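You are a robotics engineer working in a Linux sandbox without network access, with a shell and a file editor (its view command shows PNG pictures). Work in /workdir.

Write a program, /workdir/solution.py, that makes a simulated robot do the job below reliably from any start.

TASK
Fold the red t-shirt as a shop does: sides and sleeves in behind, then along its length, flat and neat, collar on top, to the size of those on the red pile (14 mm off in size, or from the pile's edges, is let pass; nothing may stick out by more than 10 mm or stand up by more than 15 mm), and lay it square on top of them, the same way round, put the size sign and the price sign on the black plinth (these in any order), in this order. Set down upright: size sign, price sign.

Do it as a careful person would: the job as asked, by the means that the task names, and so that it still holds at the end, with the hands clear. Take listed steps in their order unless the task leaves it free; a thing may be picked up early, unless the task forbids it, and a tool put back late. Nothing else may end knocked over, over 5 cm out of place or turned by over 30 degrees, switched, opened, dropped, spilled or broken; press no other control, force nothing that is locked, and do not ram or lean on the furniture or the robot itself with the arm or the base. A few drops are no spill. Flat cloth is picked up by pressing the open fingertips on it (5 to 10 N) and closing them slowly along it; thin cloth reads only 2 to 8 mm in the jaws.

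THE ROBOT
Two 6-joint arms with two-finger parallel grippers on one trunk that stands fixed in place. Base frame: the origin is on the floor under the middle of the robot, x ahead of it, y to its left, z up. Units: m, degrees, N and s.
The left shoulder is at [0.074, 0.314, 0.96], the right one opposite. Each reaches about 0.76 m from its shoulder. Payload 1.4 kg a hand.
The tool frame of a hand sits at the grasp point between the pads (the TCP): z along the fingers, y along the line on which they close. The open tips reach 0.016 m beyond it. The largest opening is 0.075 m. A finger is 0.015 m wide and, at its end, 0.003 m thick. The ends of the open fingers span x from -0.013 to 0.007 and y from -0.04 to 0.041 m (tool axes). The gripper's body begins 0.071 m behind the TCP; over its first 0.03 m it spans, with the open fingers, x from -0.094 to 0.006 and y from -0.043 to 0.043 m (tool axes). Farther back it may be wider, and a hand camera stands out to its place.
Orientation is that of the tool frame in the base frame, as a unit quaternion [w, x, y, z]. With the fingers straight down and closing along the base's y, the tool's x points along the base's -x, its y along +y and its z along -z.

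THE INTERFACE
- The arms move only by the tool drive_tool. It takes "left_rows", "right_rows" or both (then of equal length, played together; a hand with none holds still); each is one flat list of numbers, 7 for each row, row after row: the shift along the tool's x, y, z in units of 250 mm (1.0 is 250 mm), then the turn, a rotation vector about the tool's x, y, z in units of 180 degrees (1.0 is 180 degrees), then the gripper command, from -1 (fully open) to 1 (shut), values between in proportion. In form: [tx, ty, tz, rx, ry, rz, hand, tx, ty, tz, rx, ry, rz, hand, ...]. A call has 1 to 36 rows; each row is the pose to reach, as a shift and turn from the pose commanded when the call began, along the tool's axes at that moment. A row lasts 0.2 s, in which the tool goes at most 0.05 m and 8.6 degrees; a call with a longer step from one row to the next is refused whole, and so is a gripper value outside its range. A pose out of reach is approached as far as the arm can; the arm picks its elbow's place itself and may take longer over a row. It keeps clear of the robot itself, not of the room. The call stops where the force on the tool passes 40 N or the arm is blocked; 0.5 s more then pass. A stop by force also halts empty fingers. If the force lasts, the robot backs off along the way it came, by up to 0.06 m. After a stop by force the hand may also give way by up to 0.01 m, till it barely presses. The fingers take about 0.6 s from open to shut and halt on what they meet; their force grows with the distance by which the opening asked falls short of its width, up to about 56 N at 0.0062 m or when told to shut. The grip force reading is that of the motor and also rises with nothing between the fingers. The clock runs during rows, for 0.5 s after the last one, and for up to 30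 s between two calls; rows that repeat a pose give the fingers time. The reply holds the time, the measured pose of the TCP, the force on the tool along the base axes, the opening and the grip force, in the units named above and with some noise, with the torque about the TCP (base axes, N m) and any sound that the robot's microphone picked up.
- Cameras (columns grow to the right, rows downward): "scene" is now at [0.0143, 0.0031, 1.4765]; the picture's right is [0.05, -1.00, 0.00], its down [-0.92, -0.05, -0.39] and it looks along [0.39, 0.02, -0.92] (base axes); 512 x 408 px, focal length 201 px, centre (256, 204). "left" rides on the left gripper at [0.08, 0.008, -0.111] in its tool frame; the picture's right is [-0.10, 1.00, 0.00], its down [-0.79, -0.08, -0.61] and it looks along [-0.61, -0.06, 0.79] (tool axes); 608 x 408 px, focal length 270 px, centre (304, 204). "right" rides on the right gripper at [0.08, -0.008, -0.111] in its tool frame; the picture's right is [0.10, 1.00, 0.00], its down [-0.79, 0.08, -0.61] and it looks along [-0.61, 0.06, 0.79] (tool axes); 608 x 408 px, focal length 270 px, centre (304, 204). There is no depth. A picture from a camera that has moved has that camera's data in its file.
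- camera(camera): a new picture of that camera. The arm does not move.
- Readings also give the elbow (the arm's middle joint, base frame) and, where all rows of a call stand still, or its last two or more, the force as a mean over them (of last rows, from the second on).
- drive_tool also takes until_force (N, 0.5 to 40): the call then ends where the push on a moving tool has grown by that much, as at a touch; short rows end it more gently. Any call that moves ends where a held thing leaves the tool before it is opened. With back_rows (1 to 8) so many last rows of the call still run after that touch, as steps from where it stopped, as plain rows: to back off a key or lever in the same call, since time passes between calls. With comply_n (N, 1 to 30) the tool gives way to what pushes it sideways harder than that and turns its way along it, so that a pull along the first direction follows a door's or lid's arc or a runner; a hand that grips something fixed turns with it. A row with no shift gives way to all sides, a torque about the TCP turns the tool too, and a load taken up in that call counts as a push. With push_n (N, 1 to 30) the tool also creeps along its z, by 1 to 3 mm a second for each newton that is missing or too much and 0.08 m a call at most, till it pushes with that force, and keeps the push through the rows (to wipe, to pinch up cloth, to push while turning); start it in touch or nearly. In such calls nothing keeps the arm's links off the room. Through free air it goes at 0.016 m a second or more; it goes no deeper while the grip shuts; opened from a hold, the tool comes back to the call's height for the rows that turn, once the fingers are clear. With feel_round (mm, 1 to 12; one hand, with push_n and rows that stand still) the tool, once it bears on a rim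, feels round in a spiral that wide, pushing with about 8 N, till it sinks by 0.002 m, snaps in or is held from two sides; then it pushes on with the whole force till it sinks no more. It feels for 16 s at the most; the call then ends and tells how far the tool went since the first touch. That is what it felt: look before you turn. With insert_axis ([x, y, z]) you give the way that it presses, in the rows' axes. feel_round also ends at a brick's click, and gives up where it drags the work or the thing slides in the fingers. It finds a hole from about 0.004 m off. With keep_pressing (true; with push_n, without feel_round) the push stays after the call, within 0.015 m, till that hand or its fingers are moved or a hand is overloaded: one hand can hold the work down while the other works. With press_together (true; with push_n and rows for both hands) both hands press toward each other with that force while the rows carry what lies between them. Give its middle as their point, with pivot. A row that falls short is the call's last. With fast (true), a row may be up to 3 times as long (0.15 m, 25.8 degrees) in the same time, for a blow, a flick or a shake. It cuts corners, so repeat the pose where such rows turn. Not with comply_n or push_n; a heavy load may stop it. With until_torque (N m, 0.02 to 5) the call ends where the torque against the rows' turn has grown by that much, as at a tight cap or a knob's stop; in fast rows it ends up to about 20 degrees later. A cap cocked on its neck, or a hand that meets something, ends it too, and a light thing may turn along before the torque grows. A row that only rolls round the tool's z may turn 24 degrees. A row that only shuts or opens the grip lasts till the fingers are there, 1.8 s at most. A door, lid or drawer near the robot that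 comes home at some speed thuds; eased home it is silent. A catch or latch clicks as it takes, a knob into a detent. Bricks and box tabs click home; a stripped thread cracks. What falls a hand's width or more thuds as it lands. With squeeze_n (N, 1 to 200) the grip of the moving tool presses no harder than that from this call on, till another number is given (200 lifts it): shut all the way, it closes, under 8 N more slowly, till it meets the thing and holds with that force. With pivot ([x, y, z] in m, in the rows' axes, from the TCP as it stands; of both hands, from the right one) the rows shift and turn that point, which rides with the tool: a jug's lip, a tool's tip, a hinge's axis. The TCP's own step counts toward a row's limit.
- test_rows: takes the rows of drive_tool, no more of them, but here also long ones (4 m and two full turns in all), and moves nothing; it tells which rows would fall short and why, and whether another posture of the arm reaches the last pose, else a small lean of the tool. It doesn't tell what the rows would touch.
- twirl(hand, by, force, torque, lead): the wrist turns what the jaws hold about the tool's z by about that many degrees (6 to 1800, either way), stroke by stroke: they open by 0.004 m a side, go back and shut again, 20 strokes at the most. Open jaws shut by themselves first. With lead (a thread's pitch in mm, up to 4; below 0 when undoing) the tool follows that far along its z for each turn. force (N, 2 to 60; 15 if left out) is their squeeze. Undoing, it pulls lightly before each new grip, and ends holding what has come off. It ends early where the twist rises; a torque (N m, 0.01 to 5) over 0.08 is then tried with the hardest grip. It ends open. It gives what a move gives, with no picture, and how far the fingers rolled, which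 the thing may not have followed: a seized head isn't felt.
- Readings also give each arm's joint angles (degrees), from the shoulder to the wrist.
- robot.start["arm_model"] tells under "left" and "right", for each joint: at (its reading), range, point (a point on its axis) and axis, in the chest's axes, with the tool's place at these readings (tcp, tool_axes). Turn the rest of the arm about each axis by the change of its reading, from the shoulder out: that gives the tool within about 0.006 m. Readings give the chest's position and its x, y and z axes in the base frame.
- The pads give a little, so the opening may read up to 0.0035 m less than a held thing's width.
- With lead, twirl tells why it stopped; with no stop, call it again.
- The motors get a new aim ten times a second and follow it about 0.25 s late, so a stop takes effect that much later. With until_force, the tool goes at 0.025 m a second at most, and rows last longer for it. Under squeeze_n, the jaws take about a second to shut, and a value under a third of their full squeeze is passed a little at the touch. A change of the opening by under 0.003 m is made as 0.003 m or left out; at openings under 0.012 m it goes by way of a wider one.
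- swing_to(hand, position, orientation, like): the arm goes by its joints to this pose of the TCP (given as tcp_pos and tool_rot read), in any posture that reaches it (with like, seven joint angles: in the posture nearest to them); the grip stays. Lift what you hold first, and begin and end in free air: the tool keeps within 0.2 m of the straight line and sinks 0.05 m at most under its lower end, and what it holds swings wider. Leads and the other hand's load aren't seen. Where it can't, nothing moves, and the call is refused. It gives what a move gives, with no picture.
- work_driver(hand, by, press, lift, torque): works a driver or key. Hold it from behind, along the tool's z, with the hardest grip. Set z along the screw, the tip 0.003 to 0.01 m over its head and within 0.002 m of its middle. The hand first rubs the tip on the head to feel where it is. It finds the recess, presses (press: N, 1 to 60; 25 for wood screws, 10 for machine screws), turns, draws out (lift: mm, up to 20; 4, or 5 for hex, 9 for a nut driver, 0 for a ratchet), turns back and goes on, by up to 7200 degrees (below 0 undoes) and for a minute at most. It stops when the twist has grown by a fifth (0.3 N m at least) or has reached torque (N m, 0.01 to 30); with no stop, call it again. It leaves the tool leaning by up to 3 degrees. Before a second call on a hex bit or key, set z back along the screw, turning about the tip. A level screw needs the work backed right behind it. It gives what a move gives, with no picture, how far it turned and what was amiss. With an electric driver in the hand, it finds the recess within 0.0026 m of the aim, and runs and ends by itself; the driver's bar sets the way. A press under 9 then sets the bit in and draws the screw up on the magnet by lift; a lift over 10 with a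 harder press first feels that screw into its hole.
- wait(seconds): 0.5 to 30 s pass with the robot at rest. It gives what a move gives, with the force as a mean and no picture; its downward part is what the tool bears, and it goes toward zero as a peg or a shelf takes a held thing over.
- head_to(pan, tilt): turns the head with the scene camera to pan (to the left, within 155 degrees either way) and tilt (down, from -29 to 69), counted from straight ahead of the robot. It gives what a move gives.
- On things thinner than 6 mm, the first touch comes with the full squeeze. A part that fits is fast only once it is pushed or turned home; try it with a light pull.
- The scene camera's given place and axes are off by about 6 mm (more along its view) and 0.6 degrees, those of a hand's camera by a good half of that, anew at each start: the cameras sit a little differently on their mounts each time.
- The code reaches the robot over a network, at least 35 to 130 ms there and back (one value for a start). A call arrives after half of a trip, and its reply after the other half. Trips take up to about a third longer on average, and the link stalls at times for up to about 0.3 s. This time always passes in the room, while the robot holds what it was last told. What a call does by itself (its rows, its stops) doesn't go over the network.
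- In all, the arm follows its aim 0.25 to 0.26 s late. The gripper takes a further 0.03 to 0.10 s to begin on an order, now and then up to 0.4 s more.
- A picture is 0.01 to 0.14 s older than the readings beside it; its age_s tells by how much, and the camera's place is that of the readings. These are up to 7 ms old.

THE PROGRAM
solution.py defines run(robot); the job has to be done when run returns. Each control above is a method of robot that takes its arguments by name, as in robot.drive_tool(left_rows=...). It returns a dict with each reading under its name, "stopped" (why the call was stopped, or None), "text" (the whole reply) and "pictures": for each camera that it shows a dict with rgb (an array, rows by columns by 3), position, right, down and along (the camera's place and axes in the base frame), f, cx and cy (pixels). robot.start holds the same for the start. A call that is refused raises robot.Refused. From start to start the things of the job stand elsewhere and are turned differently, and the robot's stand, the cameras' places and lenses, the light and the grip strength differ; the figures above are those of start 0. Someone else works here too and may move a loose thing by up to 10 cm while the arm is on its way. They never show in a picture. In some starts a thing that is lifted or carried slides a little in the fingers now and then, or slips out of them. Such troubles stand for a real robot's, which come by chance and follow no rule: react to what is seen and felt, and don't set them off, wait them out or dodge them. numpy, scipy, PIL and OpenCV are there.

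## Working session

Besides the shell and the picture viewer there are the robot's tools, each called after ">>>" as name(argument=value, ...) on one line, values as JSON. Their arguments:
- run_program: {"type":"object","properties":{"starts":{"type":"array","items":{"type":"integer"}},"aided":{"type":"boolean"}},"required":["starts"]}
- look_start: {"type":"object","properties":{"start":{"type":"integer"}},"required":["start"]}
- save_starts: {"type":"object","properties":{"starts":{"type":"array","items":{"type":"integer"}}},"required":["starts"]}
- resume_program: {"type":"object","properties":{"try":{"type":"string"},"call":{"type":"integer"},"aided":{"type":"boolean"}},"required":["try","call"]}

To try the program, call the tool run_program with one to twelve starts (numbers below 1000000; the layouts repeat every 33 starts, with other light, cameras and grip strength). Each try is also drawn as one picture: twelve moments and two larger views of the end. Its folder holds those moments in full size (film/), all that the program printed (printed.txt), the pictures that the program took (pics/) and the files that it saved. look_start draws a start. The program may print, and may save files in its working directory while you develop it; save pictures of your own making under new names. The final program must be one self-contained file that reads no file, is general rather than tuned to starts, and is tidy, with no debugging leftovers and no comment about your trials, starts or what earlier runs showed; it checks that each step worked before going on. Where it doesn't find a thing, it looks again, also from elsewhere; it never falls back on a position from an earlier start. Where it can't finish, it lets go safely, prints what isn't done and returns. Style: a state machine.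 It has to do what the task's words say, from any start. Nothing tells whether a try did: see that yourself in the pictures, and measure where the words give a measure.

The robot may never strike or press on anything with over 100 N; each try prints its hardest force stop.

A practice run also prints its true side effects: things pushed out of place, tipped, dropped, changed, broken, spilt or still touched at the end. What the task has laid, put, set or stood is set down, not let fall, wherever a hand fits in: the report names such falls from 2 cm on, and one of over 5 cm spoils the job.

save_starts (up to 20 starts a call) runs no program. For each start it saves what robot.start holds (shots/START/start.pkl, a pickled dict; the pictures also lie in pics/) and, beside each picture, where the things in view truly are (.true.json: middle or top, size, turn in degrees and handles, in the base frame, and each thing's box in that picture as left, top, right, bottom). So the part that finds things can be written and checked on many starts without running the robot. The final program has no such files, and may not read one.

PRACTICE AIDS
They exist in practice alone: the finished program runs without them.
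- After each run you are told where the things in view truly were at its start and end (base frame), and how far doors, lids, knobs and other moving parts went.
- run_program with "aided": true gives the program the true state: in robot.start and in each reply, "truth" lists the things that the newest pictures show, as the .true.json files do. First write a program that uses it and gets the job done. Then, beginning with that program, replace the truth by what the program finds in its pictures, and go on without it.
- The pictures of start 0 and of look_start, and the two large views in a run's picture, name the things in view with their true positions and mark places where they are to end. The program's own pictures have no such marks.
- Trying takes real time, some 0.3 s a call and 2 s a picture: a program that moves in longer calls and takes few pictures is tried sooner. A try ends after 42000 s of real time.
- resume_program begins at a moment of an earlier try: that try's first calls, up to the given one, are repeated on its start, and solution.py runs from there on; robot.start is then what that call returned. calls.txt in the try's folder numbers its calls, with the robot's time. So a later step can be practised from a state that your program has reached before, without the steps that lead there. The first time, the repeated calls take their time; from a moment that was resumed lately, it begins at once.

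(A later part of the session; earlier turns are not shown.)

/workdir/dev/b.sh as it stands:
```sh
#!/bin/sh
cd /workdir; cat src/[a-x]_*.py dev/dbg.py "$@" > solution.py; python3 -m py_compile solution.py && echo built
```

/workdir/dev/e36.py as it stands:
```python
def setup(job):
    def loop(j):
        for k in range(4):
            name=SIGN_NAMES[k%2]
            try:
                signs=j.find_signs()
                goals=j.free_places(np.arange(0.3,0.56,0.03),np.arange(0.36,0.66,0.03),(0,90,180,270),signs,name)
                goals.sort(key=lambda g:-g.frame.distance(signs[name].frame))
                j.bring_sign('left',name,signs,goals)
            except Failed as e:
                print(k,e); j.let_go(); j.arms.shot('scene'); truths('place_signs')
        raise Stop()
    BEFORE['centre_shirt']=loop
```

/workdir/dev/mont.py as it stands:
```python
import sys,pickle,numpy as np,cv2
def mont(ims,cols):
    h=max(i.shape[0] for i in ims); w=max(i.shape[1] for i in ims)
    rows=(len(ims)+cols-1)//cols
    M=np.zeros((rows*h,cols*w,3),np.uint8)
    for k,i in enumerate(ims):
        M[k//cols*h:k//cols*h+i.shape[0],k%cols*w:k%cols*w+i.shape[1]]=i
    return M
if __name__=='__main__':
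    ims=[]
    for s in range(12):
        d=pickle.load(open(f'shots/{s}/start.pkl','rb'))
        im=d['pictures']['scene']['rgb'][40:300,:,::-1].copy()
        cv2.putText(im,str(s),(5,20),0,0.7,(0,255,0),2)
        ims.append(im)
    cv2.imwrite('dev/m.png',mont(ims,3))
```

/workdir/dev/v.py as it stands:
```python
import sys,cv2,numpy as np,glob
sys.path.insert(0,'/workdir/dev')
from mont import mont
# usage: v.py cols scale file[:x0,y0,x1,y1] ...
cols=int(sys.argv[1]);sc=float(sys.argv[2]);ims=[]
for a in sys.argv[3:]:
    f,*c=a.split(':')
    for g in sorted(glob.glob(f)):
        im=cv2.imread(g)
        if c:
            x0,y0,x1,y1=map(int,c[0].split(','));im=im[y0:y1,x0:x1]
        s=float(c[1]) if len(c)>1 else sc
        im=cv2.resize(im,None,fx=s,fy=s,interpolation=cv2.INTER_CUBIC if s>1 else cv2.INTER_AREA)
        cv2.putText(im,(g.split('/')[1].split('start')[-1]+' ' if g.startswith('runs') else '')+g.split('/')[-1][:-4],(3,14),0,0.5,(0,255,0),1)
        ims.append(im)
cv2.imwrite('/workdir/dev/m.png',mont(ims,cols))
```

```bash
cd /workdir && cat src/e_cloth.py src/e_pile.py
```

```text
# ---------------------------------------------------------------- handling cloth

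PINCH_OPENING, PINCH_FORCE = 0.03, 10
HOLDS_CLOTH = 0.001  # the jaws read more than this with cloth between them


def holding(arms, hands):
    return all(arms.width(hand) > HOLDS_CLOTH for hand in hands)


def pinch(arms, grips, opening=PINCH_OPENING):
    """Sets one fingertip on the cloth and one beside its edge, and draws the outer one to the inner one.

    Each hand's grip is a point on the edge, the direction into the cloth and the hand's attitude.
    """
    middles = {hand: edge + inward * (opening / 2 - 0.004) for hand, (edge, inward, _) in grips.items()}
    for hand, (_, _, rot) in grips.items():
        arms.travel(hand, middles[hand] + 0.05 * UP, rot, opening)
    for height, speed in ((0.008, 0.08), (-0.001, 0.03)):
        arms.follow({hand: [(middles[hand] + height * UP, rot)] for hand, (_, _, rot) in grips.items()}, speed=speed)
    arms.bear_down(list(grips), PINCH_FORCE)
    stages = [*np.arange(0.0055, 0.75 * opening, 0.0055) / opening, 1, 1]
    arms.play({hand: [(arms.aim[hand][0] + inward * opening / 2 * min(1.2 * shut + 0.1, 1), arms.aim[hand][1],
                       opening * (1 - shut)) for shut in stages] for hand, (_, inward, _) in grips.items()})
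    if not holding(arms, grips):
        raise Failed("the fingers did not catch the cloth")


def carry(arms, paths, speed):
    if not arms.follow(paths, speed=speed) or not holding(arms, paths):
        raise Failed("the cloth did not come along")


def smooth_out(arms, hands, direction, height, stroke):
    """Lets go and brushes on over the cloth, which lays the pinched edge flat."""
    arms.shift({hand: UP * (height - arms.height(hand)) for hand in hands}, opening=PINCH_OPENING)
    for _ in range(2):
        arms.shift({hand: UP * np.clip(height - arms.height(hand), -0.004, 0.004) + direction * stroke / 2
                    for hand in hands}, speed=0.06)
    arms.rise(hands, height + 0.07)


def press_and_drag(arms, holds, frames, opening=0.04, depth=0.003, above=0.025):
    """Presses the open fingertips on the cloth and slides it over the table through the frames.

    Each hand's hold is a place and a heading in those frames, and a lean to the side.
    """
    paths = {hand: [] for hand in holds}
    for frame, (hand, (u, v, heading, side)) in itertools.product(frames, holds.items()):
        tip = frame.at(u, v, -depth)
        rot = lean_to_reach(hand, tip + 0.01 * UP, attitude(frame.yaw + heading, 0, side), slack=0.018)
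        paths[hand].append((tip + UP * abs(rot[2, 1]) * opening / 2, rot))

    def over_start(hand, height):
        tip, rot = paths[hand][0]
        return tip + height * UP, lean_to_reach(hand, tip + height * UP, rot, slack=0.016)

    for hand in sorted(holds, key=lambda hand: paths[hand][0][0][0]):
        if np.linalg.norm(arms.tip(hand)[0] - paths[hand][0][0]) > 0.15:
            arms.travel(hand, *over_start(hand, above + 0.045), opening)
    for height, speed in ((above + 0.045, 0.1), (above, 0.08), (0, 0.04)):
        arms.follow({hand: [over_start(hand, height)] for hand in holds}, speed=speed)
    if not (arms.follow({hand: path[1:] for hand, path in paths.items()}, speed=0.07) and arms.catch_up(holds)):
        raise Failed("the hands were stopped while sliding the t-shirt")
    arms.rise(list(holds), above + 0.045)


# ---------------------------------------------------------------- the folds

CUFF_SLANT = bearing(CUFF_TOP - CUFF_LOW)
CORNER_FOLD = {"left": 0.08, "right": 0.069}  # how far from the shirt's middle the side folds are laid
SLEEVE_FOLD = {"left": 0.075, "right": 0.07}
CUFF_SHARE, SLEEVE_SHIFT = 0.7, (0.006, 0.018)
LENGTH_FOLD = 0.158  # how far from the hem the cross fold is laid
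STRIP_LENGTH = STRIP[:, 0].max()
HEM_REACH = 0.6  # the farthest x to which the hands can bring the shoulders
LAY_GRIP, LAY_OPENING = (0.085, 0.053), 0.066  # where the package's edge is pinched, and the opening for it
LAY_SPREAD = LAY_GRIP[1] + 0.002  # keeps the cloth taut between the hands
LAY_ALLOWANCE = (0.005, -0.002)  # for the way that the cloth settles as it is laid down
LAY_TILT = {"left": 36, "right": 30}
LAY_SCOOP = 7.5  # the lean that puts the outer finger on the table while the inner one is on all the layers
HOLDS_PACKAGE = 0.0025

# The ways of the hands, ahead and up, that lift the package till it hangs and that lay it down again.
LIFT_PATH = ((-0.002, 0.02), (-0.007, 0.05), (-0.022, 0.082), (-0.04, 0.12), (-0.07, 0.155), (-0.11, 0.17))
LAY_PATH = ((-0.146, 0.167), (-0.137, 0.137), (-0.096, 0.106), (-0.05, 0.065), (-0.018, 0.034), (0, 0.018))
BRUSH_PATH = ((0.051, PINCH_OPENING), (0.074, 0.07), (0.087, 0.04))  # ahead of the middle, and the opening
PATS = ((0.047, 0.05), (0.003, 0.058), (-0.048, 0.058), (-0.022, 0.05))


def flap_path(arms, hand, shirt, goal, top, headings, count):
    """The arc on which the hand turns a pinched flap over to the goal, given as for the shirt's left side."""
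    sign = SIGN[hand]
    start = shirt.local(arms.tip(hand)[0]) * (1, sign)
    tilt, path = np.degrees(np.arccos(-arms.target(hand)[1][2, 2])), []
    for share in np.linspace(0, 1, count + 1)[1:]:
        over = (1 - np.cos(np.pi * share)) / 2
        u, v = start + (goal - start) * (share, over)
        tip = shirt.at(u, sign * v, top * np.sin(np.pi * share) + 0.017 * share)
        yaw = shirt.yaw + sign * np.interp(over, (0, 1), headings)
        tilt = max(tilt, least_tilt(hand, tip, yaw, 0.016 + 0.004 * share))
        path.append((tip, attitude(yaw, tilt)))
    return path


def fold_corner(arms, hand, shirt):
    """Turns the corner of the hem over, which begins the side fold."""
    sign, fold, rot = SIGN[hand], CORNER_FOLD[hand], attitude(shirt.yaw)
    inward = -sign * rot[:, 1]
    pinch(arms, {hand: (shirt.at(0.022, sign * HEM_CORNER[1]), inward, rot)})
    u, v = shirt.local(arms.tip(hand)[0]) * (1, sign)
    carry(arms, {hand: flap_path(arms, hand, shirt, vec(u, 2 * fold - v), 0.6 * (v - fold), (0, 0), 8)}, 0.08)
    smooth_out(arms, (hand,), inward, 0.013, 0.03)


def find_sleeve(view, shirt, sign):
    """The frame in which the open shirt's outline fits one sleeve, which may have swung about its shoulder."""
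    points = view.lift(view.cloth_edges(), CLOTH)
    u, v = (shirt.local(points) * (1, sign)).T
    points, shoulder = points[(u > 0.12) & (np.abs(v - 0.19) < 0.07)], SHOULDER * (1, sign)
    fits = [fit_outline(points, shirt.moved(*shoulder, sign * swing).moved(*-shoulder), SHIRT,
                        lambda local: (sign * local[:, 1] > 0.148) & (local[:, 0] > 0.18), (0.01, 0.005, 0.002))
            for swing in (0, 10, 20)]
    sleeve, count = max(fits, key=lambda fit: fit[1])
    if count < 25:
        raise Failed("the sleeve does not lie open")
    return sleeve


def fold_sleeve(arms, hand, shirt, sleeve):
    """Turns the sleeve and the rest of its side over."""
    sign, fold = SIGN[hand], SLEEVE_FOLD[hand]
    cuff = sleeve.at(*(CUFF_LOW + CUFF_SHARE * (CUFF_TOP - CUFF_LOW)) * (1, sign))
    far = np.linalg.norm((cuff - arm_base(hand))[:2])
    yaw = sleeve.yaw + sign * (CUFF_SLANT - np.interp(far, (0.5, 0.56), (0, 20)))
    inward = -sign * attitude(yaw)[:, 1]
    tilt = max(least_tilt(hand, cuff + step, yaw) for step in (0.05 * UP, PINCH_OPENING * inward - 0.01 * UP))
    pinch(arms, {hand: (cuff, inward, attitude(yaw, tilt))})
    u, v = sleeve.local(arms.tip(hand)[0]) * (1, sign)
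    headings = (sign * (yaw - shirt.yaw), -CUFF_SLANT)
    path = flap_path(arms, hand, shirt, vec(u, 2 * fold - v) + SLEEVE_SHIFT, 0.55 * (v - fold), headings, 12)
    carry(arms, {hand: path}, 0.1)
    smooth_out(arms, (hand,), -sign * path[-1][1][:, 1], 0.013 if hand == "left" else 0.016, 0.05)


def check_side(view, shirt, sign, length):
    """Makes sure that a side of the shirt lies folded in over this length from the hem."""
    u, v = (shirt.local(view.lift(view.cloth_edges(), FOLD_EDGE)) * (1, sign)).T
    v = v[(u > 0.008) & (u < length) & (v > 0.03) & (v < 0.16)]
    if len(v) < 3 or np.percentile(v, 90) > 0.118:
        raise Failed("the side did not stay folded")


def quarter_turn(arms, strip, goal):
    """Turns the strip to the left: half way to the goal, or from there to the goal."""
    start, end = strip.moved(STRIP_LENGTH / 2, 0), goal.moved(STRIP_LENGTH / 2, 0)
    if end.yaw - start.yaw > 110:
        holds, end = {"left": (0.115, 0.02, -15, 0), "right": (-0.115, -0.045, -60, 0)}, start.towards(end, 0.5)
    else:
        holds = {"left": (0.115, -0.02, -122, -8), "right": (-0.11, -0.04, -165, 0)}
    press_and_drag(arms, holds, start.way_to(end))


def shoulder_corner(view, strip, sign):
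    points = strip.local(view.lift(view.cloth_edges(), FOLD_EDGE)) * (1, sign)
    points = points[(np.abs(points - (0.32, 0.081)) < (0.06, 0.029)).all(1)]
    if len(points) < 5:
        raise Failed("a shoulder of the t-shirt is hidden")
    outward = points.sum(1)
    return strip.at(*points[outward > outward.max() - 0.003].mean(0) * (1, sign))


def fold_across(arms, view, strip):
    """Takes the strip, whose collar points at the robot, by the shoulders and lays them on the hem.

    Gives the frame of the package that this makes.
    """
    tilt, grips, yaws = 32, {}, {}
    for hand in HANDS:
        corner, yaw = shoulder_corner(view, strip, -SIGN[hand]), strip.yaw + SIGN[hand] * 58
        roll = Posture(hand, corner, attitude(yaw, tilt)).joints[5]
        yaw += roll - np.clip(roll, -105, 105)
        rot, yaws[hand] = attitude(yaw, tilt), (yaw, strip.yaw + SIGN[hand] * 130)
        inward = SIGN[hand] * rot[:, 1]
        grips[hand] = (corner + 0.002 * inward - 0.006 * turn("z", yaw)[:, 0], inward, rot)
    pinch(arms, grips, 0.034)
    held = {hand: strip.local(arms.tip(hand)[0]) - (0, SIGN[hand] * 0.004) for hand in HANDS}
    pull = strip.origin[0] - HEM_REACH
    if pull > 0.005:
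        way = ((0.2 * pull, 0.012), (pull, 0.025))
        carry(arms, {hand: [(strip.at(u + back, v, z), grips[hand][2]) for back, z in way]
                     for hand, (u, v) in held.items()}, 0.08)
        strip = strip.moved(pull, 0)
    paths = {hand: [] for hand in HANDS}
    for over, (hand, (u, v)) in itertools.product((1 - np.cos(np.linspace(0, np.pi, 17)[1:])) / 2, held.items()):
        height = np.interp(over, (0, 0.03, 0.12, 0.85, 1), (0.02, 0.045, 0.075, 0.075, 0.03))
        tip = strip.at(u + 2 * (LENGTH_FOLD - u) * over, v, height)
        rot = attitude(np.interp(over, (0, 1), yaws[hand]), tilt)
        paths[hand].append((tip, lean_to_reach(hand, tip, rot, slack=0.016)))
    carry(arms, paths, 0.12)
    smooth_out(arms, HANDS, -strip.axes[:, 0], 0.027, 0.035)
    return strip.moved(LENGTH_FOLD - LENGTH / 2, 0, -180)


def shift_package(arms, hand, package, goal):
    """Slides the package over the table, with the hand leaning ahead only, so that both fingers bear."""
    frames = [frame.moved(-0.008, 0) for frame in package.way_to(goal)]
    for tilt, heading in itertools.product(range(0, 46, 3), sorted(range(-90, 91, 10), key=abs)):
        if all(reachable(hand, frame.at(0, 0, 0.01), attitude(frame.yaw + heading, tilt), 0.02) for frame in frames):
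            break
    else:
        raise Failed(f"the {hand} hand can't reach the folded t-shirt")
    path = [(frame.at(0, 0, -0.001), attitude(frame.yaw + heading, tilt)) for frame in frames]
    tip, rot = path[0]
    arms.travel(hand, tip + 0.08 * UP, lean_to_reach(hand, tip + 0.08 * UP, rot, slack=0.016), FULL_OPEN)
    for height, speed in ((0.035, 0.08), (0, 0.04)):
        arms.move(hand, tip + height * UP, rot, speed=speed)
    if not (arms.follow({hand: path[1:]}, speed=0.07) and arms.catch_up([hand])):
        raise Failed("the hand was stopped while sliding the t-shirt")
    arms.rise([hand], 0.08)


def lay_pose(hand, frame, u, v, z, scoop=0.0):
    """A hand's pose at its side of a folded shirt, closing along the shirt's length."""
    tip = frame.at(u, SIGN[hand] * v, z)
    rot = frame.axes @ turn("y", scoop) @ attitude(-90 * SIGN[hand], LAY_TILT[hand])
    return tip, lean_to_reach(hand, tip, rot, most=65, slack=0.016)


def hem_left_behind(arms, hand, package):
    """Whether cloth hangs out ahead of the fingers, under them."""
    view = arms.look(hand)
    steps = np.array([[(ahead, 0, -down) for ahead in (0.015, 0.02, 0.025)] for down in (0.02, 0.03, 0.04)])
    return view.sample(view.red_mask().astype(np.float32), arms.tip(hand)[0] + steps @ package.axes.T).mean() > 0.4


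def lift_package(arms, package, opening):
    """Takes the package by shoulders and hem and lifts it till it hangs. Gives the u at which each hand holds it."""
    u, v = LAY_GRIP
    pinch(arms, {hand: (package.at(u, SIGN[hand] * v), -package.axes[:, 0],
                        lay_pose(hand, package, u - opening / 2, v, 0.05, LAY_SCOOP)[1]) for hand in HANDS}, opening)
    held = {hand: package.local(arms.tip(hand)[0])[0] for hand in HANDS}
    paths = {hand: [lay_pose(hand, package, held[hand] + ahead, LAY_SPREAD, z, LAY_SCOOP * (z < 0.1))
                    for ahead, z in LIFT_PATH] for hand in HANDS}
    arms.follow({hand: path[:3] for hand, path in paths.items()}, speed=0.1)
    if any(arms.width(hand) < HOLDS_PACKAGE or hem_left_behind(arms, hand, package) for hand in HANDS):
        arms.follow({hand: path[1::-1] for hand, path in paths.items()}, speed=0.1)
        smooth_out(arms, HANDS, package.axes[:, 0], 0.02, 0.04)
        raise Failed("the fingers did not catch all the layers")
    carry(arms, {hand: path[3:] for hand, path in paths.items()}, 0.1)
    return held


def lay_on_pile(arms, held, pile):
    """Hangs the package over the pile's near edge and lays it down from there."""
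    paths = {hand: [lay_pose(hand, pile, u + ahead, LAY_SPREAD, PILE_TOP + z) for ahead, z in LAY_PATH]
             for hand, u in held.items()}
    carry(arms, {hand: path[:1] for hand, path in paths.items()}, 0.1)
    carry(arms, {hand: path[1:] for hand, path in paths.items()}, 0.08)
    brush_out(arms, pile)


def brush_out(arms, pile):
    """Lets go and draws the shoulders out between the fingers, which then open wide, lest they drag the cloth along."""
    arms.grip(HANDS, PINCH_OPENING, 2)
    for u, opening in BRUSH_PATH:
        ends = {hand: lay_pose(hand, pile, u, LAY_SPREAD, PILE_TOP + 0.024) for hand in HANDS}
        arms.follow({hand: [(tip + UP * abs(rot[2, 1]) * opening / 2, rot)] for hand, (tip, rot) in ends.items()},
                    opening, speed=0.05)
    arms.rise(HANDS, PILE_TOP + 0.06)


def pat_down(arms, pile):
    """Presses the bulges out of the collar and the folds of the shirt on the pile."""
    arms.grip(HANDS, 0.046)
    for u, v in PATS:
        arms.follow({hand: [lay_pose(hand, pile, u, v, PILE_TOP + z) for z in (0.05, 0.004, 0.004, 0.05)]
                     for hand in HANDS}, speed=0.07)
    arms.rise(HANDS, PILE_TOP + 0.1)



# ---------------------------------------------------------------- sliding the pile

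PILE_GYRATION = 0.072  # turning the pile by a radian is as hard as sliding it this far
MOST_SLANT, MOST_OFFSET = 20, 0.04  # of an easy push, against the normal and the middle of the side that it bears on
STROKE, PUSH_LEAD = 0.16, 0.003  # the longest push between two looks, and how far the fingers bear ahead of their tips

# Stances of the pushing hand, the best first: its heading against the push and its tilt.
LOADED_STANCES = ((180, -24), (180, -18), (0, 47), (180, -13), (180, -7), (180, 0), (180, 6), (180, 12))
BARE_STANCES = ((180, -7), (180, -13), (180, 0), (180, -20), (0, 47), (180, 6), (180, 12))


class Push:
    """A push on the left or the right side of the lowest shirt, which takes the pile on an arc from start to end."""

    def __init__(self, start, end):
        self.start, self.end = start, end
        self.turn = end.yaw - start.yaw
        ahead, aside = 2 * start.towards(end, 0.5).local(end.origin) + 1e-9
        self.ahead, self.length, self.side = ahead, np.hypot(ahead, aside), -np.sign(aside)
        self.offset = (PILE_GYRATION**2 * np.radians(self.turn) + self.side * WIDTH / 2 * ahead) / aside
        strain = max(abs(np.degrees(np.arctan(ahead / aside))) / MOST_SLANT, abs(self.offset) / MOST_OFFSET)
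        self.cost = 0.02 + self.length * (1 + 0.3 * strain**2 + 10 * max(strain - 1, 0))

    def frame(self, share):
        scale = share * np.sinc(share * self.turn / 360) / np.sinc(self.turn / 360)
        chord = turn("z", (share - 1) * self.turn / 2) @ (self.end.origin - self.start.origin)
        return Frame(self.start.origin + scale * chord, self.start.yaw + share * self.turn)

    def frames(self):
        return [self.frame(share) for share in np.linspace(0, 1, int(self.length / 0.02) + 2)]

    def aimed(self):
        """The push to aim at: the fingers slip along the side, and their lean drives the pile ahead."""
        drift = 0.06 * self.length + 0.0003 * self.side * self.turn
        return Push(self.start, self.end.moved(0.3 * self.ahead - drift, 0))

    def stroke(self, stances, blocks):
        """A hand, its opening and its poses, with both fingertips low on the side; None if no hand reaches."""
        offset, frames = np.clip(self.offset, -0.06, 0.052), self.frames()
        places = [(frames[0], 0.03, 0.06), (frames[0], 0.03, 0)] + [(frame, PUSH_LEAD, 0) for frame in frames]
        places += [(frames[-1], 0.03, 0), (frames[-1], 0.03, 0.06)]
        choices = itertools.product(range(-52, 53, 4), stances, HANDS[::-1])
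        for lean, stance, hand in sorted(choices, key=lambda choice: abs(choice[0]) + 8 * stances.index(choice[1])):
            slope, poses = np.sin(np.radians(abs(lean))), []
            opening = min(FULL_OPEN, 0.008 / max(slope, 0.01), 2 * (0.065 - abs(offset + 0.005)))
            near, far = np.interp(offset + vec(-1, 1) * opening / 2, *PILE[:5].T)
            taper = bearing((opening, far - near))
            leaning = turn("z", (taper - 90) * self.side) @ turn("x", lean) @ attitude(*stance)
            for frame, back, height in places:
                pose = (frame.at(offset, self.side * ((near + far) / 2 + back), 0.005 + slope * opening / 2 + height),
                        frame.axes @ leaning)
                if not (reachable(hand, *pose, 0.016) and keeps_clear(*pose, opening, blocks)):
                    break
                poses.append(pose)
            else:
                return hand, opening, poses
        return None


def plan_push(pile, goal, stances, blocks):
    """The next push and its stroke: straight to the goal, or the first of two that keep best clear of the blocks."""
    def clearance(frame):
        return min(gap(frame.world(PILE), block.outline) for block in blocks)

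    plans = [[Push(pile, goal)]]
    for length, side, slant, offset in itertools.product((0.03, 0.05, 0.08, 0.12, 0.16, 0.22), (-1, 1),
                                                         np.radians(np.linspace(-1, 1, 5) * MOST_SLANT),
                                                         np.linspace(-0.06, 0.06, 13)):
        ahead, aside = length * np.sin(slant), -side * length * np.cos(slant)
        half = np.degrees(offset * aside - side * WIDTH / 2 * ahead) / PILE_GYRATION**2 / 2
        if abs(half) < 20:
            via = pile.moved(0, 0, half).moved(ahead, aside, half)
            plans.append([Push(pile, via), Push(via, goal)])
    least, lowest, best = min(clearance(pile), clearance(goal), 0.015), np.inf, None
    for cost, plan in sorted(((sum(push.cost for push in plan), plan) for plan in plans), key=lambda pair: pair[0]):
        if cost > lowest:
            break
        cost += 20 * max(least - min(clearance(frame) for push in plan for frame in push.frames()), 0)
        push = Push(pile, plan[0].frame(1 / np.ceil(plan[0].length / STROKE)))
        stroke = cost < lowest and push.aimed().stroke(stances, blocks)
        if stroke:
            lowest, best = cost, (push, stroke)
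    if not best:
        raise Failed("no hand can reach the side of the pile")
    return best


def push_pile(arms, hand, opening, poses):
    """Feels for the table beside the pile, as fingertips that graze it would jam, and pushes just above it."""
    over, beside, *path, back, away = poses
    arms.travel(hand, *over, opening)
    for height, speed in ((0.003, 0.08), (-0.008, 0.03)):
        arms.move(hand, beside[0] + height * UP, speed=speed)
    felt = arms.tip(hand)[0][2] - beside[0][2]
    if felt > 0.007:
        raise Failed("the fingers came down on the pile")
    lift = np.clip(felt + 0.003, -0.001, 0.0025) * UP
    if not arms.follow({hand: [(tip + lift, rot) for tip, rot in [beside] * 3 + path + path[-1:] * 2]}, speed=0.07):
        raise Failed("the hand was stopped while sliding the pile")
    arms.follow({hand: [back, away]}, speed=0.1)
    arms.park(hand)
```

```bash
cd /workdir && cat src/g_job.py
```

```text
# ---------------------------------------------------------------- the job

HEAD_POSES = ((-5, 58), (-25, 52), (20, 64))
FOLDING, LAYING, RETURNING = "folding the t-shirt", "laying it on the pile", "sliding the pile back"
SIZING, SQUARING = "getting it to the pile's size", "getting it square with the pile"
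SIGNS = "standing the signs on the plinth"
LET_PASS = 0.014
ATTEMPTS, VISITS = 4, 16  # how often a state may fail, and how often it may be entered
PILE_MEETS, PACKAGE_MEETS = -0.12, 0.07  # the y at which both hands reach the pile and the folded t-shirt
PILE_REACH = 0.6  # the largest x at which they reach the pile there


class Job:
    """A state machine. Each state looks, acts, checks the outcome and gives the next state."""

    def __init__(self, robot):
        self.arms = Arms(robot)
        self.troubles = (Failed, robot.Refused, ValueError, spatial.QhullError)  # the last two: too little to fit to
        self.table = self.edge = self.plinth = self.pile = self.home = self.shirt = self.spot = None
        self.sides, self.visits = list(HANDS), []
        self.to_do = [FOLDING, LAYING, SIGNS]

    def run(self):
        state, failures = self.survey, []
        while state:
            self.visits.append(state)
            if failures.count(state) >= ATTEMPTS or self.visits.count(state) > VISITS:
                state = self.return_pile if state in (self.fetch_pile, self.stack, self.flatten) else None
                continue
            try:
                state = state()
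            except self.troubles as trouble:
                print(f"{state.__name__}: {trouble}")
                failures.append(state)
                if not self.let_go():
                    break
        print("Not done: " + ", ".join(self.to_do) if self.to_do else "The job is done.")

    # ------------------------------------------------------------ looking

    def find(self, finder):
        """What the finder makes of a view from the head; it looks again from elsewhere if need be."""
        for attempt, pose in enumerate(HEAD_POSES):
            if attempt:
                self.arms.turn_head(*pose)
            try:
                return finder(self.arms.look("scene"))
            except Failed as trouble:
                last = trouble
            finally:
                if attempt:
                    self.arms.turn_head(*HEAD_POSES[0])
        raise last

    def find_shirt(self, outline, keep=off_cuffs, turned=0):
        """Finds the shirt anew by the outline that it should have by now. Gives the view, with the pile left out."""
        def finder(view):
            view = view.without(self.pile, PILE * 1.05, PILE_TOP)
            yaws = self.shirt.yaw + np.arange(-30, turned + 31, 3)
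            score, frame = match_outline(view, view.red_mask(), outline, CLOTH, yaws)
            if score < 0.6:
                raise Failed("the t-shirt does not have the shape that it should")
            return view, fit_outline(view.lift(view.cloth_edges(), 0.003), frame, outline, keep)[0]

        view, self.shirt = self.find(finder)
        return view

    def find_unmoved_part(self):
        """Finds the shirt by the parts that the fold of the present side leaves where they are."""
        sign = SIGN[self.sides[0]]
        outline, sure = (SHIRT, off_cuffs) if len(self.sides) == 2 else (HALF_FOLDED, off_lower_sides)
        return self.find_shirt(outline, lambda local: sure(local) & (sign * local[:, 1] < 0.045))

    def find_package(self):
        def finder(view):
            view = view.without(self.pile, PILE * 1.05, PILE_TOP)
            return view, find_block(view, PACKAGE, PACKAGE_TOP, self.shirt)

        view, self.shirt = self.find(finder)
        return view

    def find_pile(self, outline, top):
        """Finds the bare pile, leaving out the shirt, which has this outline and height by now."""
        def finder(view):
            return find_block(view.without(self.shirt, outline, top), PILE, PILE_TOP, self.pile)

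        self.pile = self.find(finder)

    def locate_sign(self, view, name):
        return find_sign(view, self.table, self.plinth, name)

    def find_signs(self):
        return {name: self.find(lambda view: self.locate_sign(view, name)) for name in SIGN_NAMES}

    # ------------------------------------------------------------ helpers

    def park(self, hands=HANDS):
        for hand in hands:
            self.arms.park(hand)

    def choose_spot(self):
        """The place for the folding: near the robot, and far enough from the pile for the hands to work."""
        self.spot = Frame((max(self.edge + 0.012, 0.265), max(self.pile.world(PILE)[:, 1].max() + 0.205, 0)), 0)

    def meeting(self):
        return Frame((max(self.edge + 0.095, 0.4), PACKAGE_MEETS), 0)

    def slide_pile(self, goal, stances):
        push, stroke = plan_push(self.pile, goal, stances, [Block(self.plinth, PLINTH, PLINTH_TOP)])
        push_pile(self.arms, *stroke)
        self.pile = push.end

    def let_go(self):
        """Lowers what is held, opens the hands and takes them away."""
        arms = self.arms
        try:
            for hand in HANDS[::-1]:
                if arms.opening[hand] < HOLDS_CLOTH < arms.width(hand):
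                    arms.shift({hand: UP * min(SIGN_GRIP - arms.height(hand), 0)}, until_force=25)
                arms.grip([hand], max(arms.opening[hand], min(arms.width(hand) + 0.03, FULL_OPEN)), 3,
                          squeeze_n=FULL_SQUEEZE)
                arms.rise([hand], 0.12)
            self.park(sorted(HANDS, key=lambda hand: -arms.tip(hand)[0][0]))
        except self.troubles as trouble:
            print(f"The hands could not be taken away: {trouble}")
            return False
        return True

    def bring_sign(self, hand, name, signs, goals):
        """Takes a sign to one of the goals, with a close look from over it before the grip."""
        blocks = [Block(self.plinth, PLINTH, PLINTH_TOP), Block(self.pile, CORNERS * (LENGTH, WIDTH) / 2, 0.08)]
        blocks += [signs[other] for other in SIGN_NAMES if other != name]
        sign = signs[name]
        for _ in range(4):
            grip, goal, route = plan_sign(hand, sign, goals, self.table, blocks)
            self.arms.travel(hand, *grip.hover(sign.frame, sign.base), grip.opening)
            view = self.arms.look(hand)
            before, sign = sign.frame, self.locate_sign(view, name)
            turned = wrap(sign.frame.yaw - before.yaw, 180)
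            sign = sign_block(Frame(sign.frame.origin, before.yaw + turned), sign.base)
            route = grip.possible(sign.frame, sign.base, blocks) and sign_route(grip, sign, goal, self.table, blocks)
            if route and sign.frame.distance(before) < 0.015 and abs(turned) < 20:
                take_sign(self.arms, view, self.table, sign, grip)
                move_sign(self.arms, sign, grip, goal, route)
                if goal.base and not stands_upright(self.arms.look(hand), self.table, self.plinth, name):
                    self.to_do.append(f"standing the {name} upright")
                return self.park([hand])
        raise Failed(f"the {name} is not where the hand can take it")

    def free_places(self, xs, ys, yaws, signs, name):
        """Places on the table that are well clear of the other sign."""
        frames = [Frame((x, y), yaw) for x, y, yaw in itertools.product(xs, ys, yaws)]
        return [sign_block(frame) for frame in frames if inside(frame.origin, self.table) > 0.055
                and all(frame.distance(sign.frame) > 0.11 for other, sign in signs.items() if other != name)]

    # ------------------------------------------------------------ states

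    def survey(self):
        """Calibrates hands and cameras on the open shirt, and finds the things."""
        arms = self.arms
        arms.calibration = Calibration()
        self.park()
        arms.turn_head(*HEAD_POSES[0])
        shirt = self.find(find_open_shirt)
        shots = [arms.shot("scene")]
        for hand in HANDS:
            for posture in survey_poses(hand, shirt, 8):
                arms.swing(hand, posture.joints, FULL_OPEN)
                shots.append(arms.shot(hand))
            arms.park(hand)
        if self.find(find_open_shirt).distance(shirt) > 0.004:
            raise Failed("the t-shirt has been moved")
        self.shirt, shares = arms.calibration.fit(shots, shirt)
        if np.median(shares) < 0.7:
            raise Failed("the views of the t-shirt don't agree")
        self.table = self.find(find_table)
        xs = np.arange(0.1, 0.6, 0.002)
        self.edge = xs[np.argmax(inside(np.column_stack([xs, 0 * xs]), self.table) > 0)]
        self.plinth = self.find(lambda view: find_plinth(view, self.table))
        self.find_pile(SHIRT, CLOTH)
        self.choose_spot()
        return self.clear_room

    def clear_room(self):
        """Stands the signs aside where they are in the way of the folding."""
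        room = hull(np.vstack([self.shirt.world(SHIRT), self.spot.world(CORNERS * (0.2, 0.225) + (0.17, 0)),
                               self.meeting().world([(0.02, 0.225), (0.12, 0.225)])]))
        signs = self.find_signs()
        in_the_way = [name for name in SIGN_NAMES if gap(signs[name].outline, room) < 0.025]
        if not in_the_way:
            return self.centre_shirt
        name = max(in_the_way, key=lambda name: signs[name].frame.origin[1])
        goals = self.free_places(np.arange(0.3, 0.6, 0.03), np.arange(0.3, 0.6, 0.03), (0, 90, 180, 270), signs, name)
        goals = sorted((goal for goal in goals if gap(goal.outline, room) > 0.06),
                       key=lambda goal: goal.frame.distance(signs[name].frame) + 0.5 * abs(goal.frame.origin[0] - 0.42))
        self.bring_sign("left", name, signs, goals)
        return self.clear_room

    def centre_shirt(self):
        """Draws the open shirt to where both arms reach all of it."""
        self.find_shirt(SHIRT)
        ahead, aside = self.spot.local(self.shirt.at(0.2, 0)) - (0.2, 0)
        if ahead > 0.025 or abs(aside) > 0.025 or abs(self.shirt.yaw) > 6:
            u = 0.04 if ahead > 0.45 * abs(aside) else 0.17  # drawn sideways by its hem, it would wrinkle
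            holds = {hand: (u, 0.1 * SIGN[hand], 0, 0) for hand in HANDS}
            press_and_drag(self.arms, holds, self.shirt.way_to(self.spot))
            self.park()
            self.shirt = self.spot
            self.find_shirt(SHIRT)
        return self.fold_hem_corner

    def fold_hem_corner(self):
        hand = self.sides[0]
        self.find_shirt(SHIRT if len(self.sides) == 2 else HALF_FOLDED)
        fold_corner(self.arms, hand, self.shirt)
        self.park([hand])
        view = self.find_unmoved_part()
        check_side(view, self.shirt, SIGN[hand], 0.04)
        return self.fold_side

    def fold_side(self):
        hand = self.sides[0]
        view = self.find_unmoved_part()
        fold_sleeve(self.arms, hand, self.shirt, find_sleeve(view, self.shirt, SIGN[hand]))
        self.park([hand])
        view = self.find_shirt(HALF_FOLDED if len(self.sides) == 2 else STRIP, off_lower_sides)
        check_side(view, self.shirt, SIGN[hand], STRIP_LENGTH)
        self.sides.pop(0)
        return self.fold_hem_corner if self.sides else self.turn_round

    def turn_round(self):
        """Turns the collar to the robot, so that it points away after the last fold, as on the pile."""
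        self.find_shirt(STRIP, off_lower_sides, turned=90)
        if self.shirt.yaw > 160:
            return self.fold_length
        middle = self.spot.moved(STRIP_LENGTH / 2 - 0.01 * (self.spot.origin[0] > self.edge + 0.03), 0, 176)
        quarter_turn(self.arms, self.shirt, middle.moved(-STRIP_LENGTH / 2, 0))
        self.park(HANDS[::-1])
        return self.turn_round

    def fold_length(self):
        view = self.find_shirt(STRIP, off_lower_sides)
        self.shirt = fold_across(self.arms, view, self.shirt)
        self.park()
        self.to_do[self.to_do.index(FOLDING)] = SIZING
        return self.line_up

    def line_up(self):
        """Slides the package to the left, which makes room for the pile between the arms."""
        view = self.find_package()
        size = np.ptp(self.shirt.local(block_edges(view, self.shirt, PACKAGE, PACKAGE_TOP)), axis=0)
        if SIZING in self.to_do and np.abs(size - np.ptp(PACKAGE, axis=0)).max() < LET_PASS:
            self.to_do.remove(SIZING)
        goal = self.meeting()
        ahead, aside = goal.local(self.shirt.origin)
        if ahead < 0.03 and -0.012 < aside < 0.025 and abs(self.shirt.yaw) < 12:
            self.find_pile(PACKAGE * 1.05, PACKAGE_TOP)
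            self.home = self.pile
            self.to_do.append(RETURNING)
            return self.fetch_pile
        shift_package(self.arms, "left", self.shirt, goal)
        self.park(["left"])
        self.shirt = goal
        return self.line_up

    def fetch_pile(self):
        """Slides the pile, a push at a time, to where both hands reach it."""
        x, y, _ = self.home.origin
        goal = Frame((np.clip(x - 0.2 * (PILE_MEETS - y), min(x, 0.47), PILE_REACH - 0.035), PILE_MEETS), 4)
        self.find_pile(PACKAGE * 1.05, PACKAGE_TOP)
        x, y, _ = self.pile.origin
        if x < PILE_REACH and y > PILE_MEETS - 0.02 and abs(self.pile.yaw - goal.yaw) < 12:
            return self.stack
        self.slide_pile(goal, BARE_STANCES)
        return self.fetch_pile

    def stack(self):
        self.find_package()
        opening = LAY_OPENING if self.visits.count(self.stack) == 1 else FULL_OPEN  # wider jaws reach more of the hem
        lay_on_pile(self.arms, lift_package(self.arms, self.shirt, opening), self.pile.moved(*LAY_ALLOWANCE))
        self.to_do[self.to_do.index(LAYING)] = SQUARING
        return self.flatten

    def flatten(self):
        pat_down(self.arms, self.pile)
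        self.park()
        view = self.arms.look("scene")
        beyond = np.abs(self.pile.local(block_edges(view, self.pile, PILE, STACK_TOP))) - (LENGTH / 2, WIDTH / 2)
        if (beyond > LET_PASS).sum() < 0.02 * len(beyond) and print_place(view, self.pile, STACK_TOP) < 0:
            self.to_do.remove(SQUARING)
        return self.return_pile

    def return_pile(self):
        """Slides the pile, a push at a time, back to where it stood, but not tight against the plinth."""
        tight = max(0.025 - gap(self.home.world(PILE), self.plinth.world(PLINTH)), 0)
        goal = Frame(self.home.origin + tight * unit(self.home.origin - self.plinth.origin), 0.75 * self.home.yaw)
        if LAYING in self.to_do:
            self.find_pile(PACKAGE * 1.1, PACKAGE_TOP)
        else:
            self.pile = self.find(lambda view: find_block(view, PILE, STACK_TOP, self.pile))
        leeway = np.interp(self.visits.count(self.return_pile), (3, 7), (1, 1.3))
        if self.pile.distance(self.home) < 0.029 * leeway and abs(self.pile.yaw - self.home.yaw) < 17 * leeway:
            self.to_do.remove(RETURNING)
            return None if LAYING in self.to_do else self.place_signs
        self.slide_pile(goal, LOADED_STANCES)
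        return self.return_pile

    def place_signs(self):
        """The left hand brings each sign to the middle of the table, the right one from there to the plinth."""
        signs = self.find_signs()
        waiting = [name for name in SIGN_NAMES if inside(self.plinth.local(signs[name].outline), PLINTH).min() < 0.003]
        if not waiting:
            self.to_do.remove(SIGNS)
            return None
        name = min(waiting, key=lambda name: signs[name].frame.origin[1])
        if signs[name].frame.origin[1] > 0.06:
            xs = np.clip(self.plinth.origin[0], 0.335, 0.39) + vec(0, 0.04, 0.08)
            self.bring_sign("left", name, signs, self.free_places(xs, (0, 0.04), (0, 180, 90, 270), signs, name))
        else:
            taken = [self.plinth.local(signs[other].frame.origin)[1] for other in SIGN_NAMES if other not in waiting]
            v = 0.043 if taken and taken[0] < 0 else -0.043
            goals = [sign_block(self.plinth.moved(u, v, yaw), PLINTH_TOP) for u in (0, -0.011) for yaw in (-90, 90)]
            self.bring_sign("right", name, signs, goals)
        return self.place_signs


def run(robot):
    Job(robot).run()
```

```bash
cd /workdir && ls shots/3042/pics && F=""; for n in 3042 3063 3129 3107 3080 3133 3086 3052 3097 3155 3059 3011 3127 3003 3139 3086; do F="$F shots/$n/pics/000_scene.png"; done; python3 dev/v.py 4 0.8 $F
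```

```text
000_left.json
000_left.png
000_left.true.json
000_right.json
000_right.png
000_right.true.json
000_scene.json
000_scene.png
000_scene.true.json
```

View /workdir/dev/m.png

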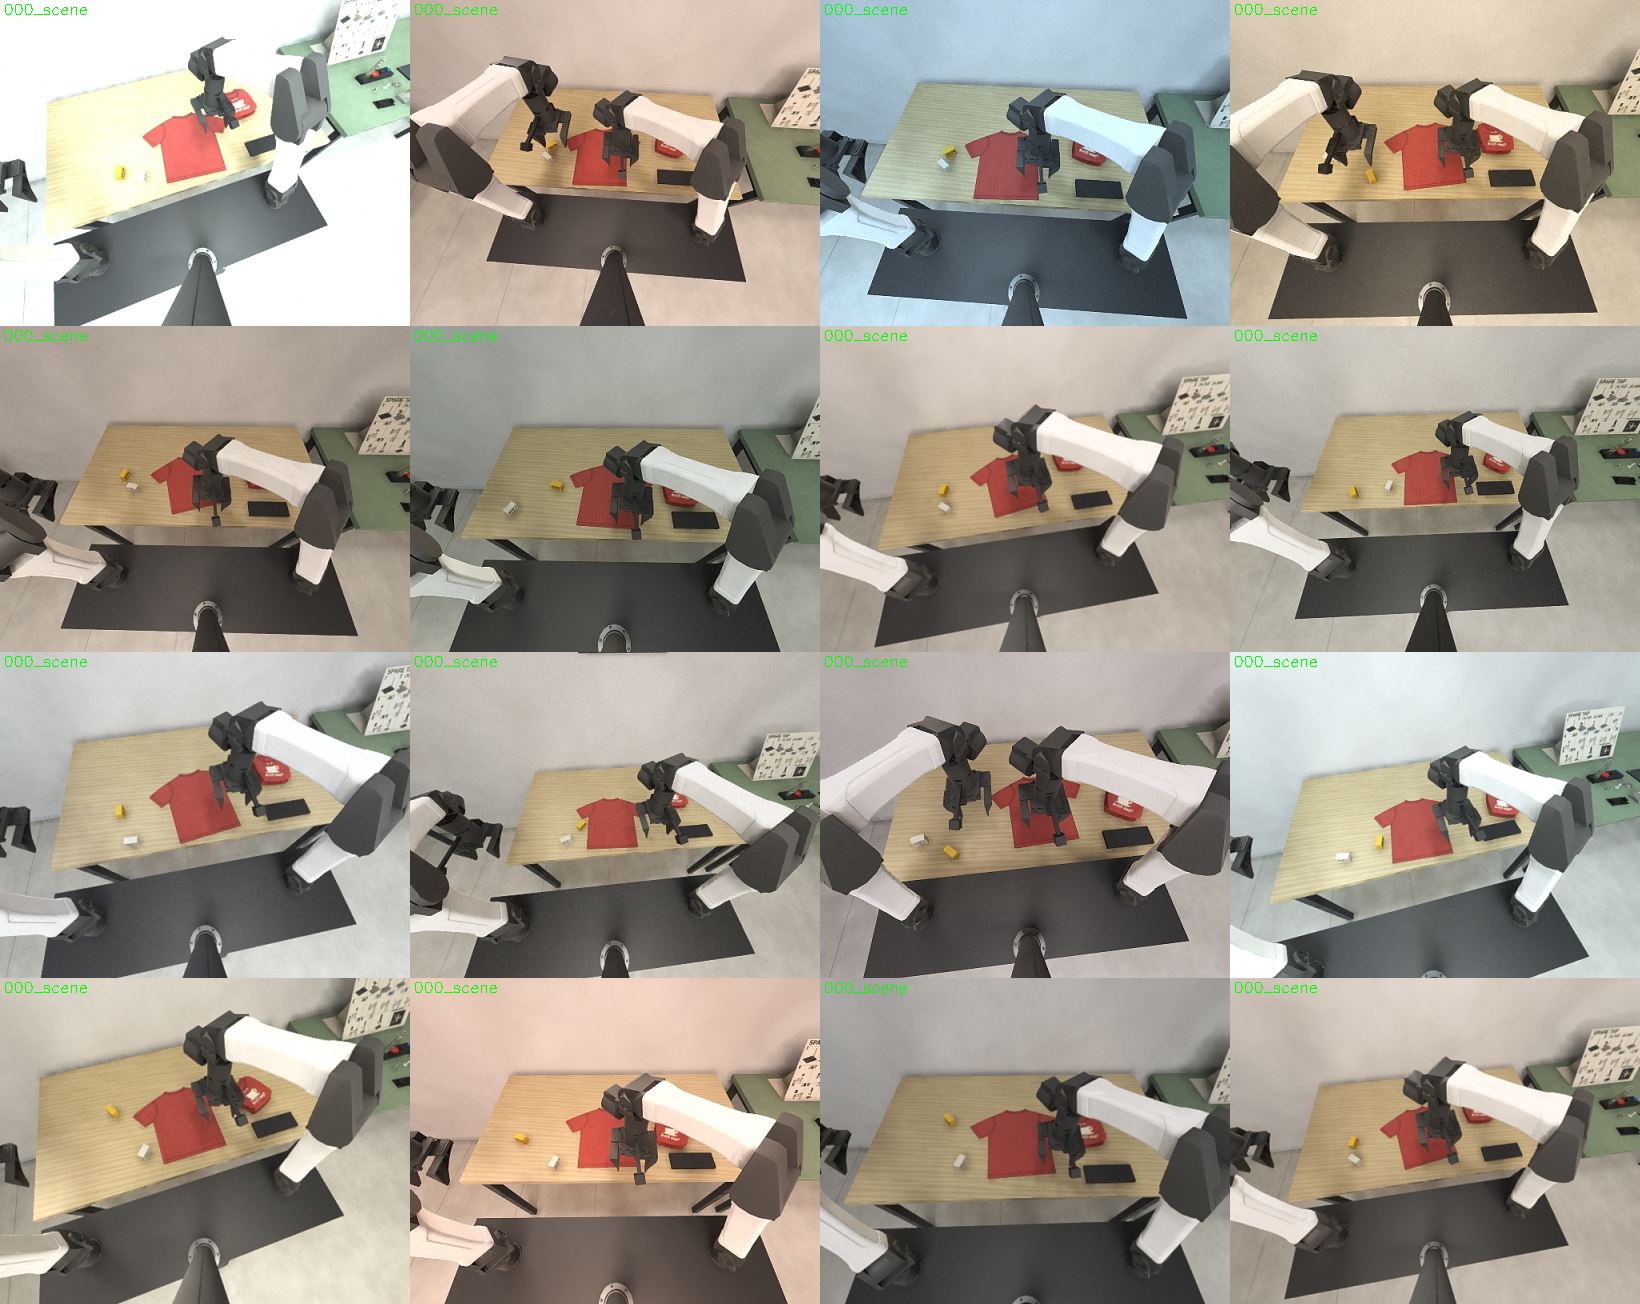

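```bash
cd /workdir && dev/b.sh dev/e36.py
```

```text
built
```

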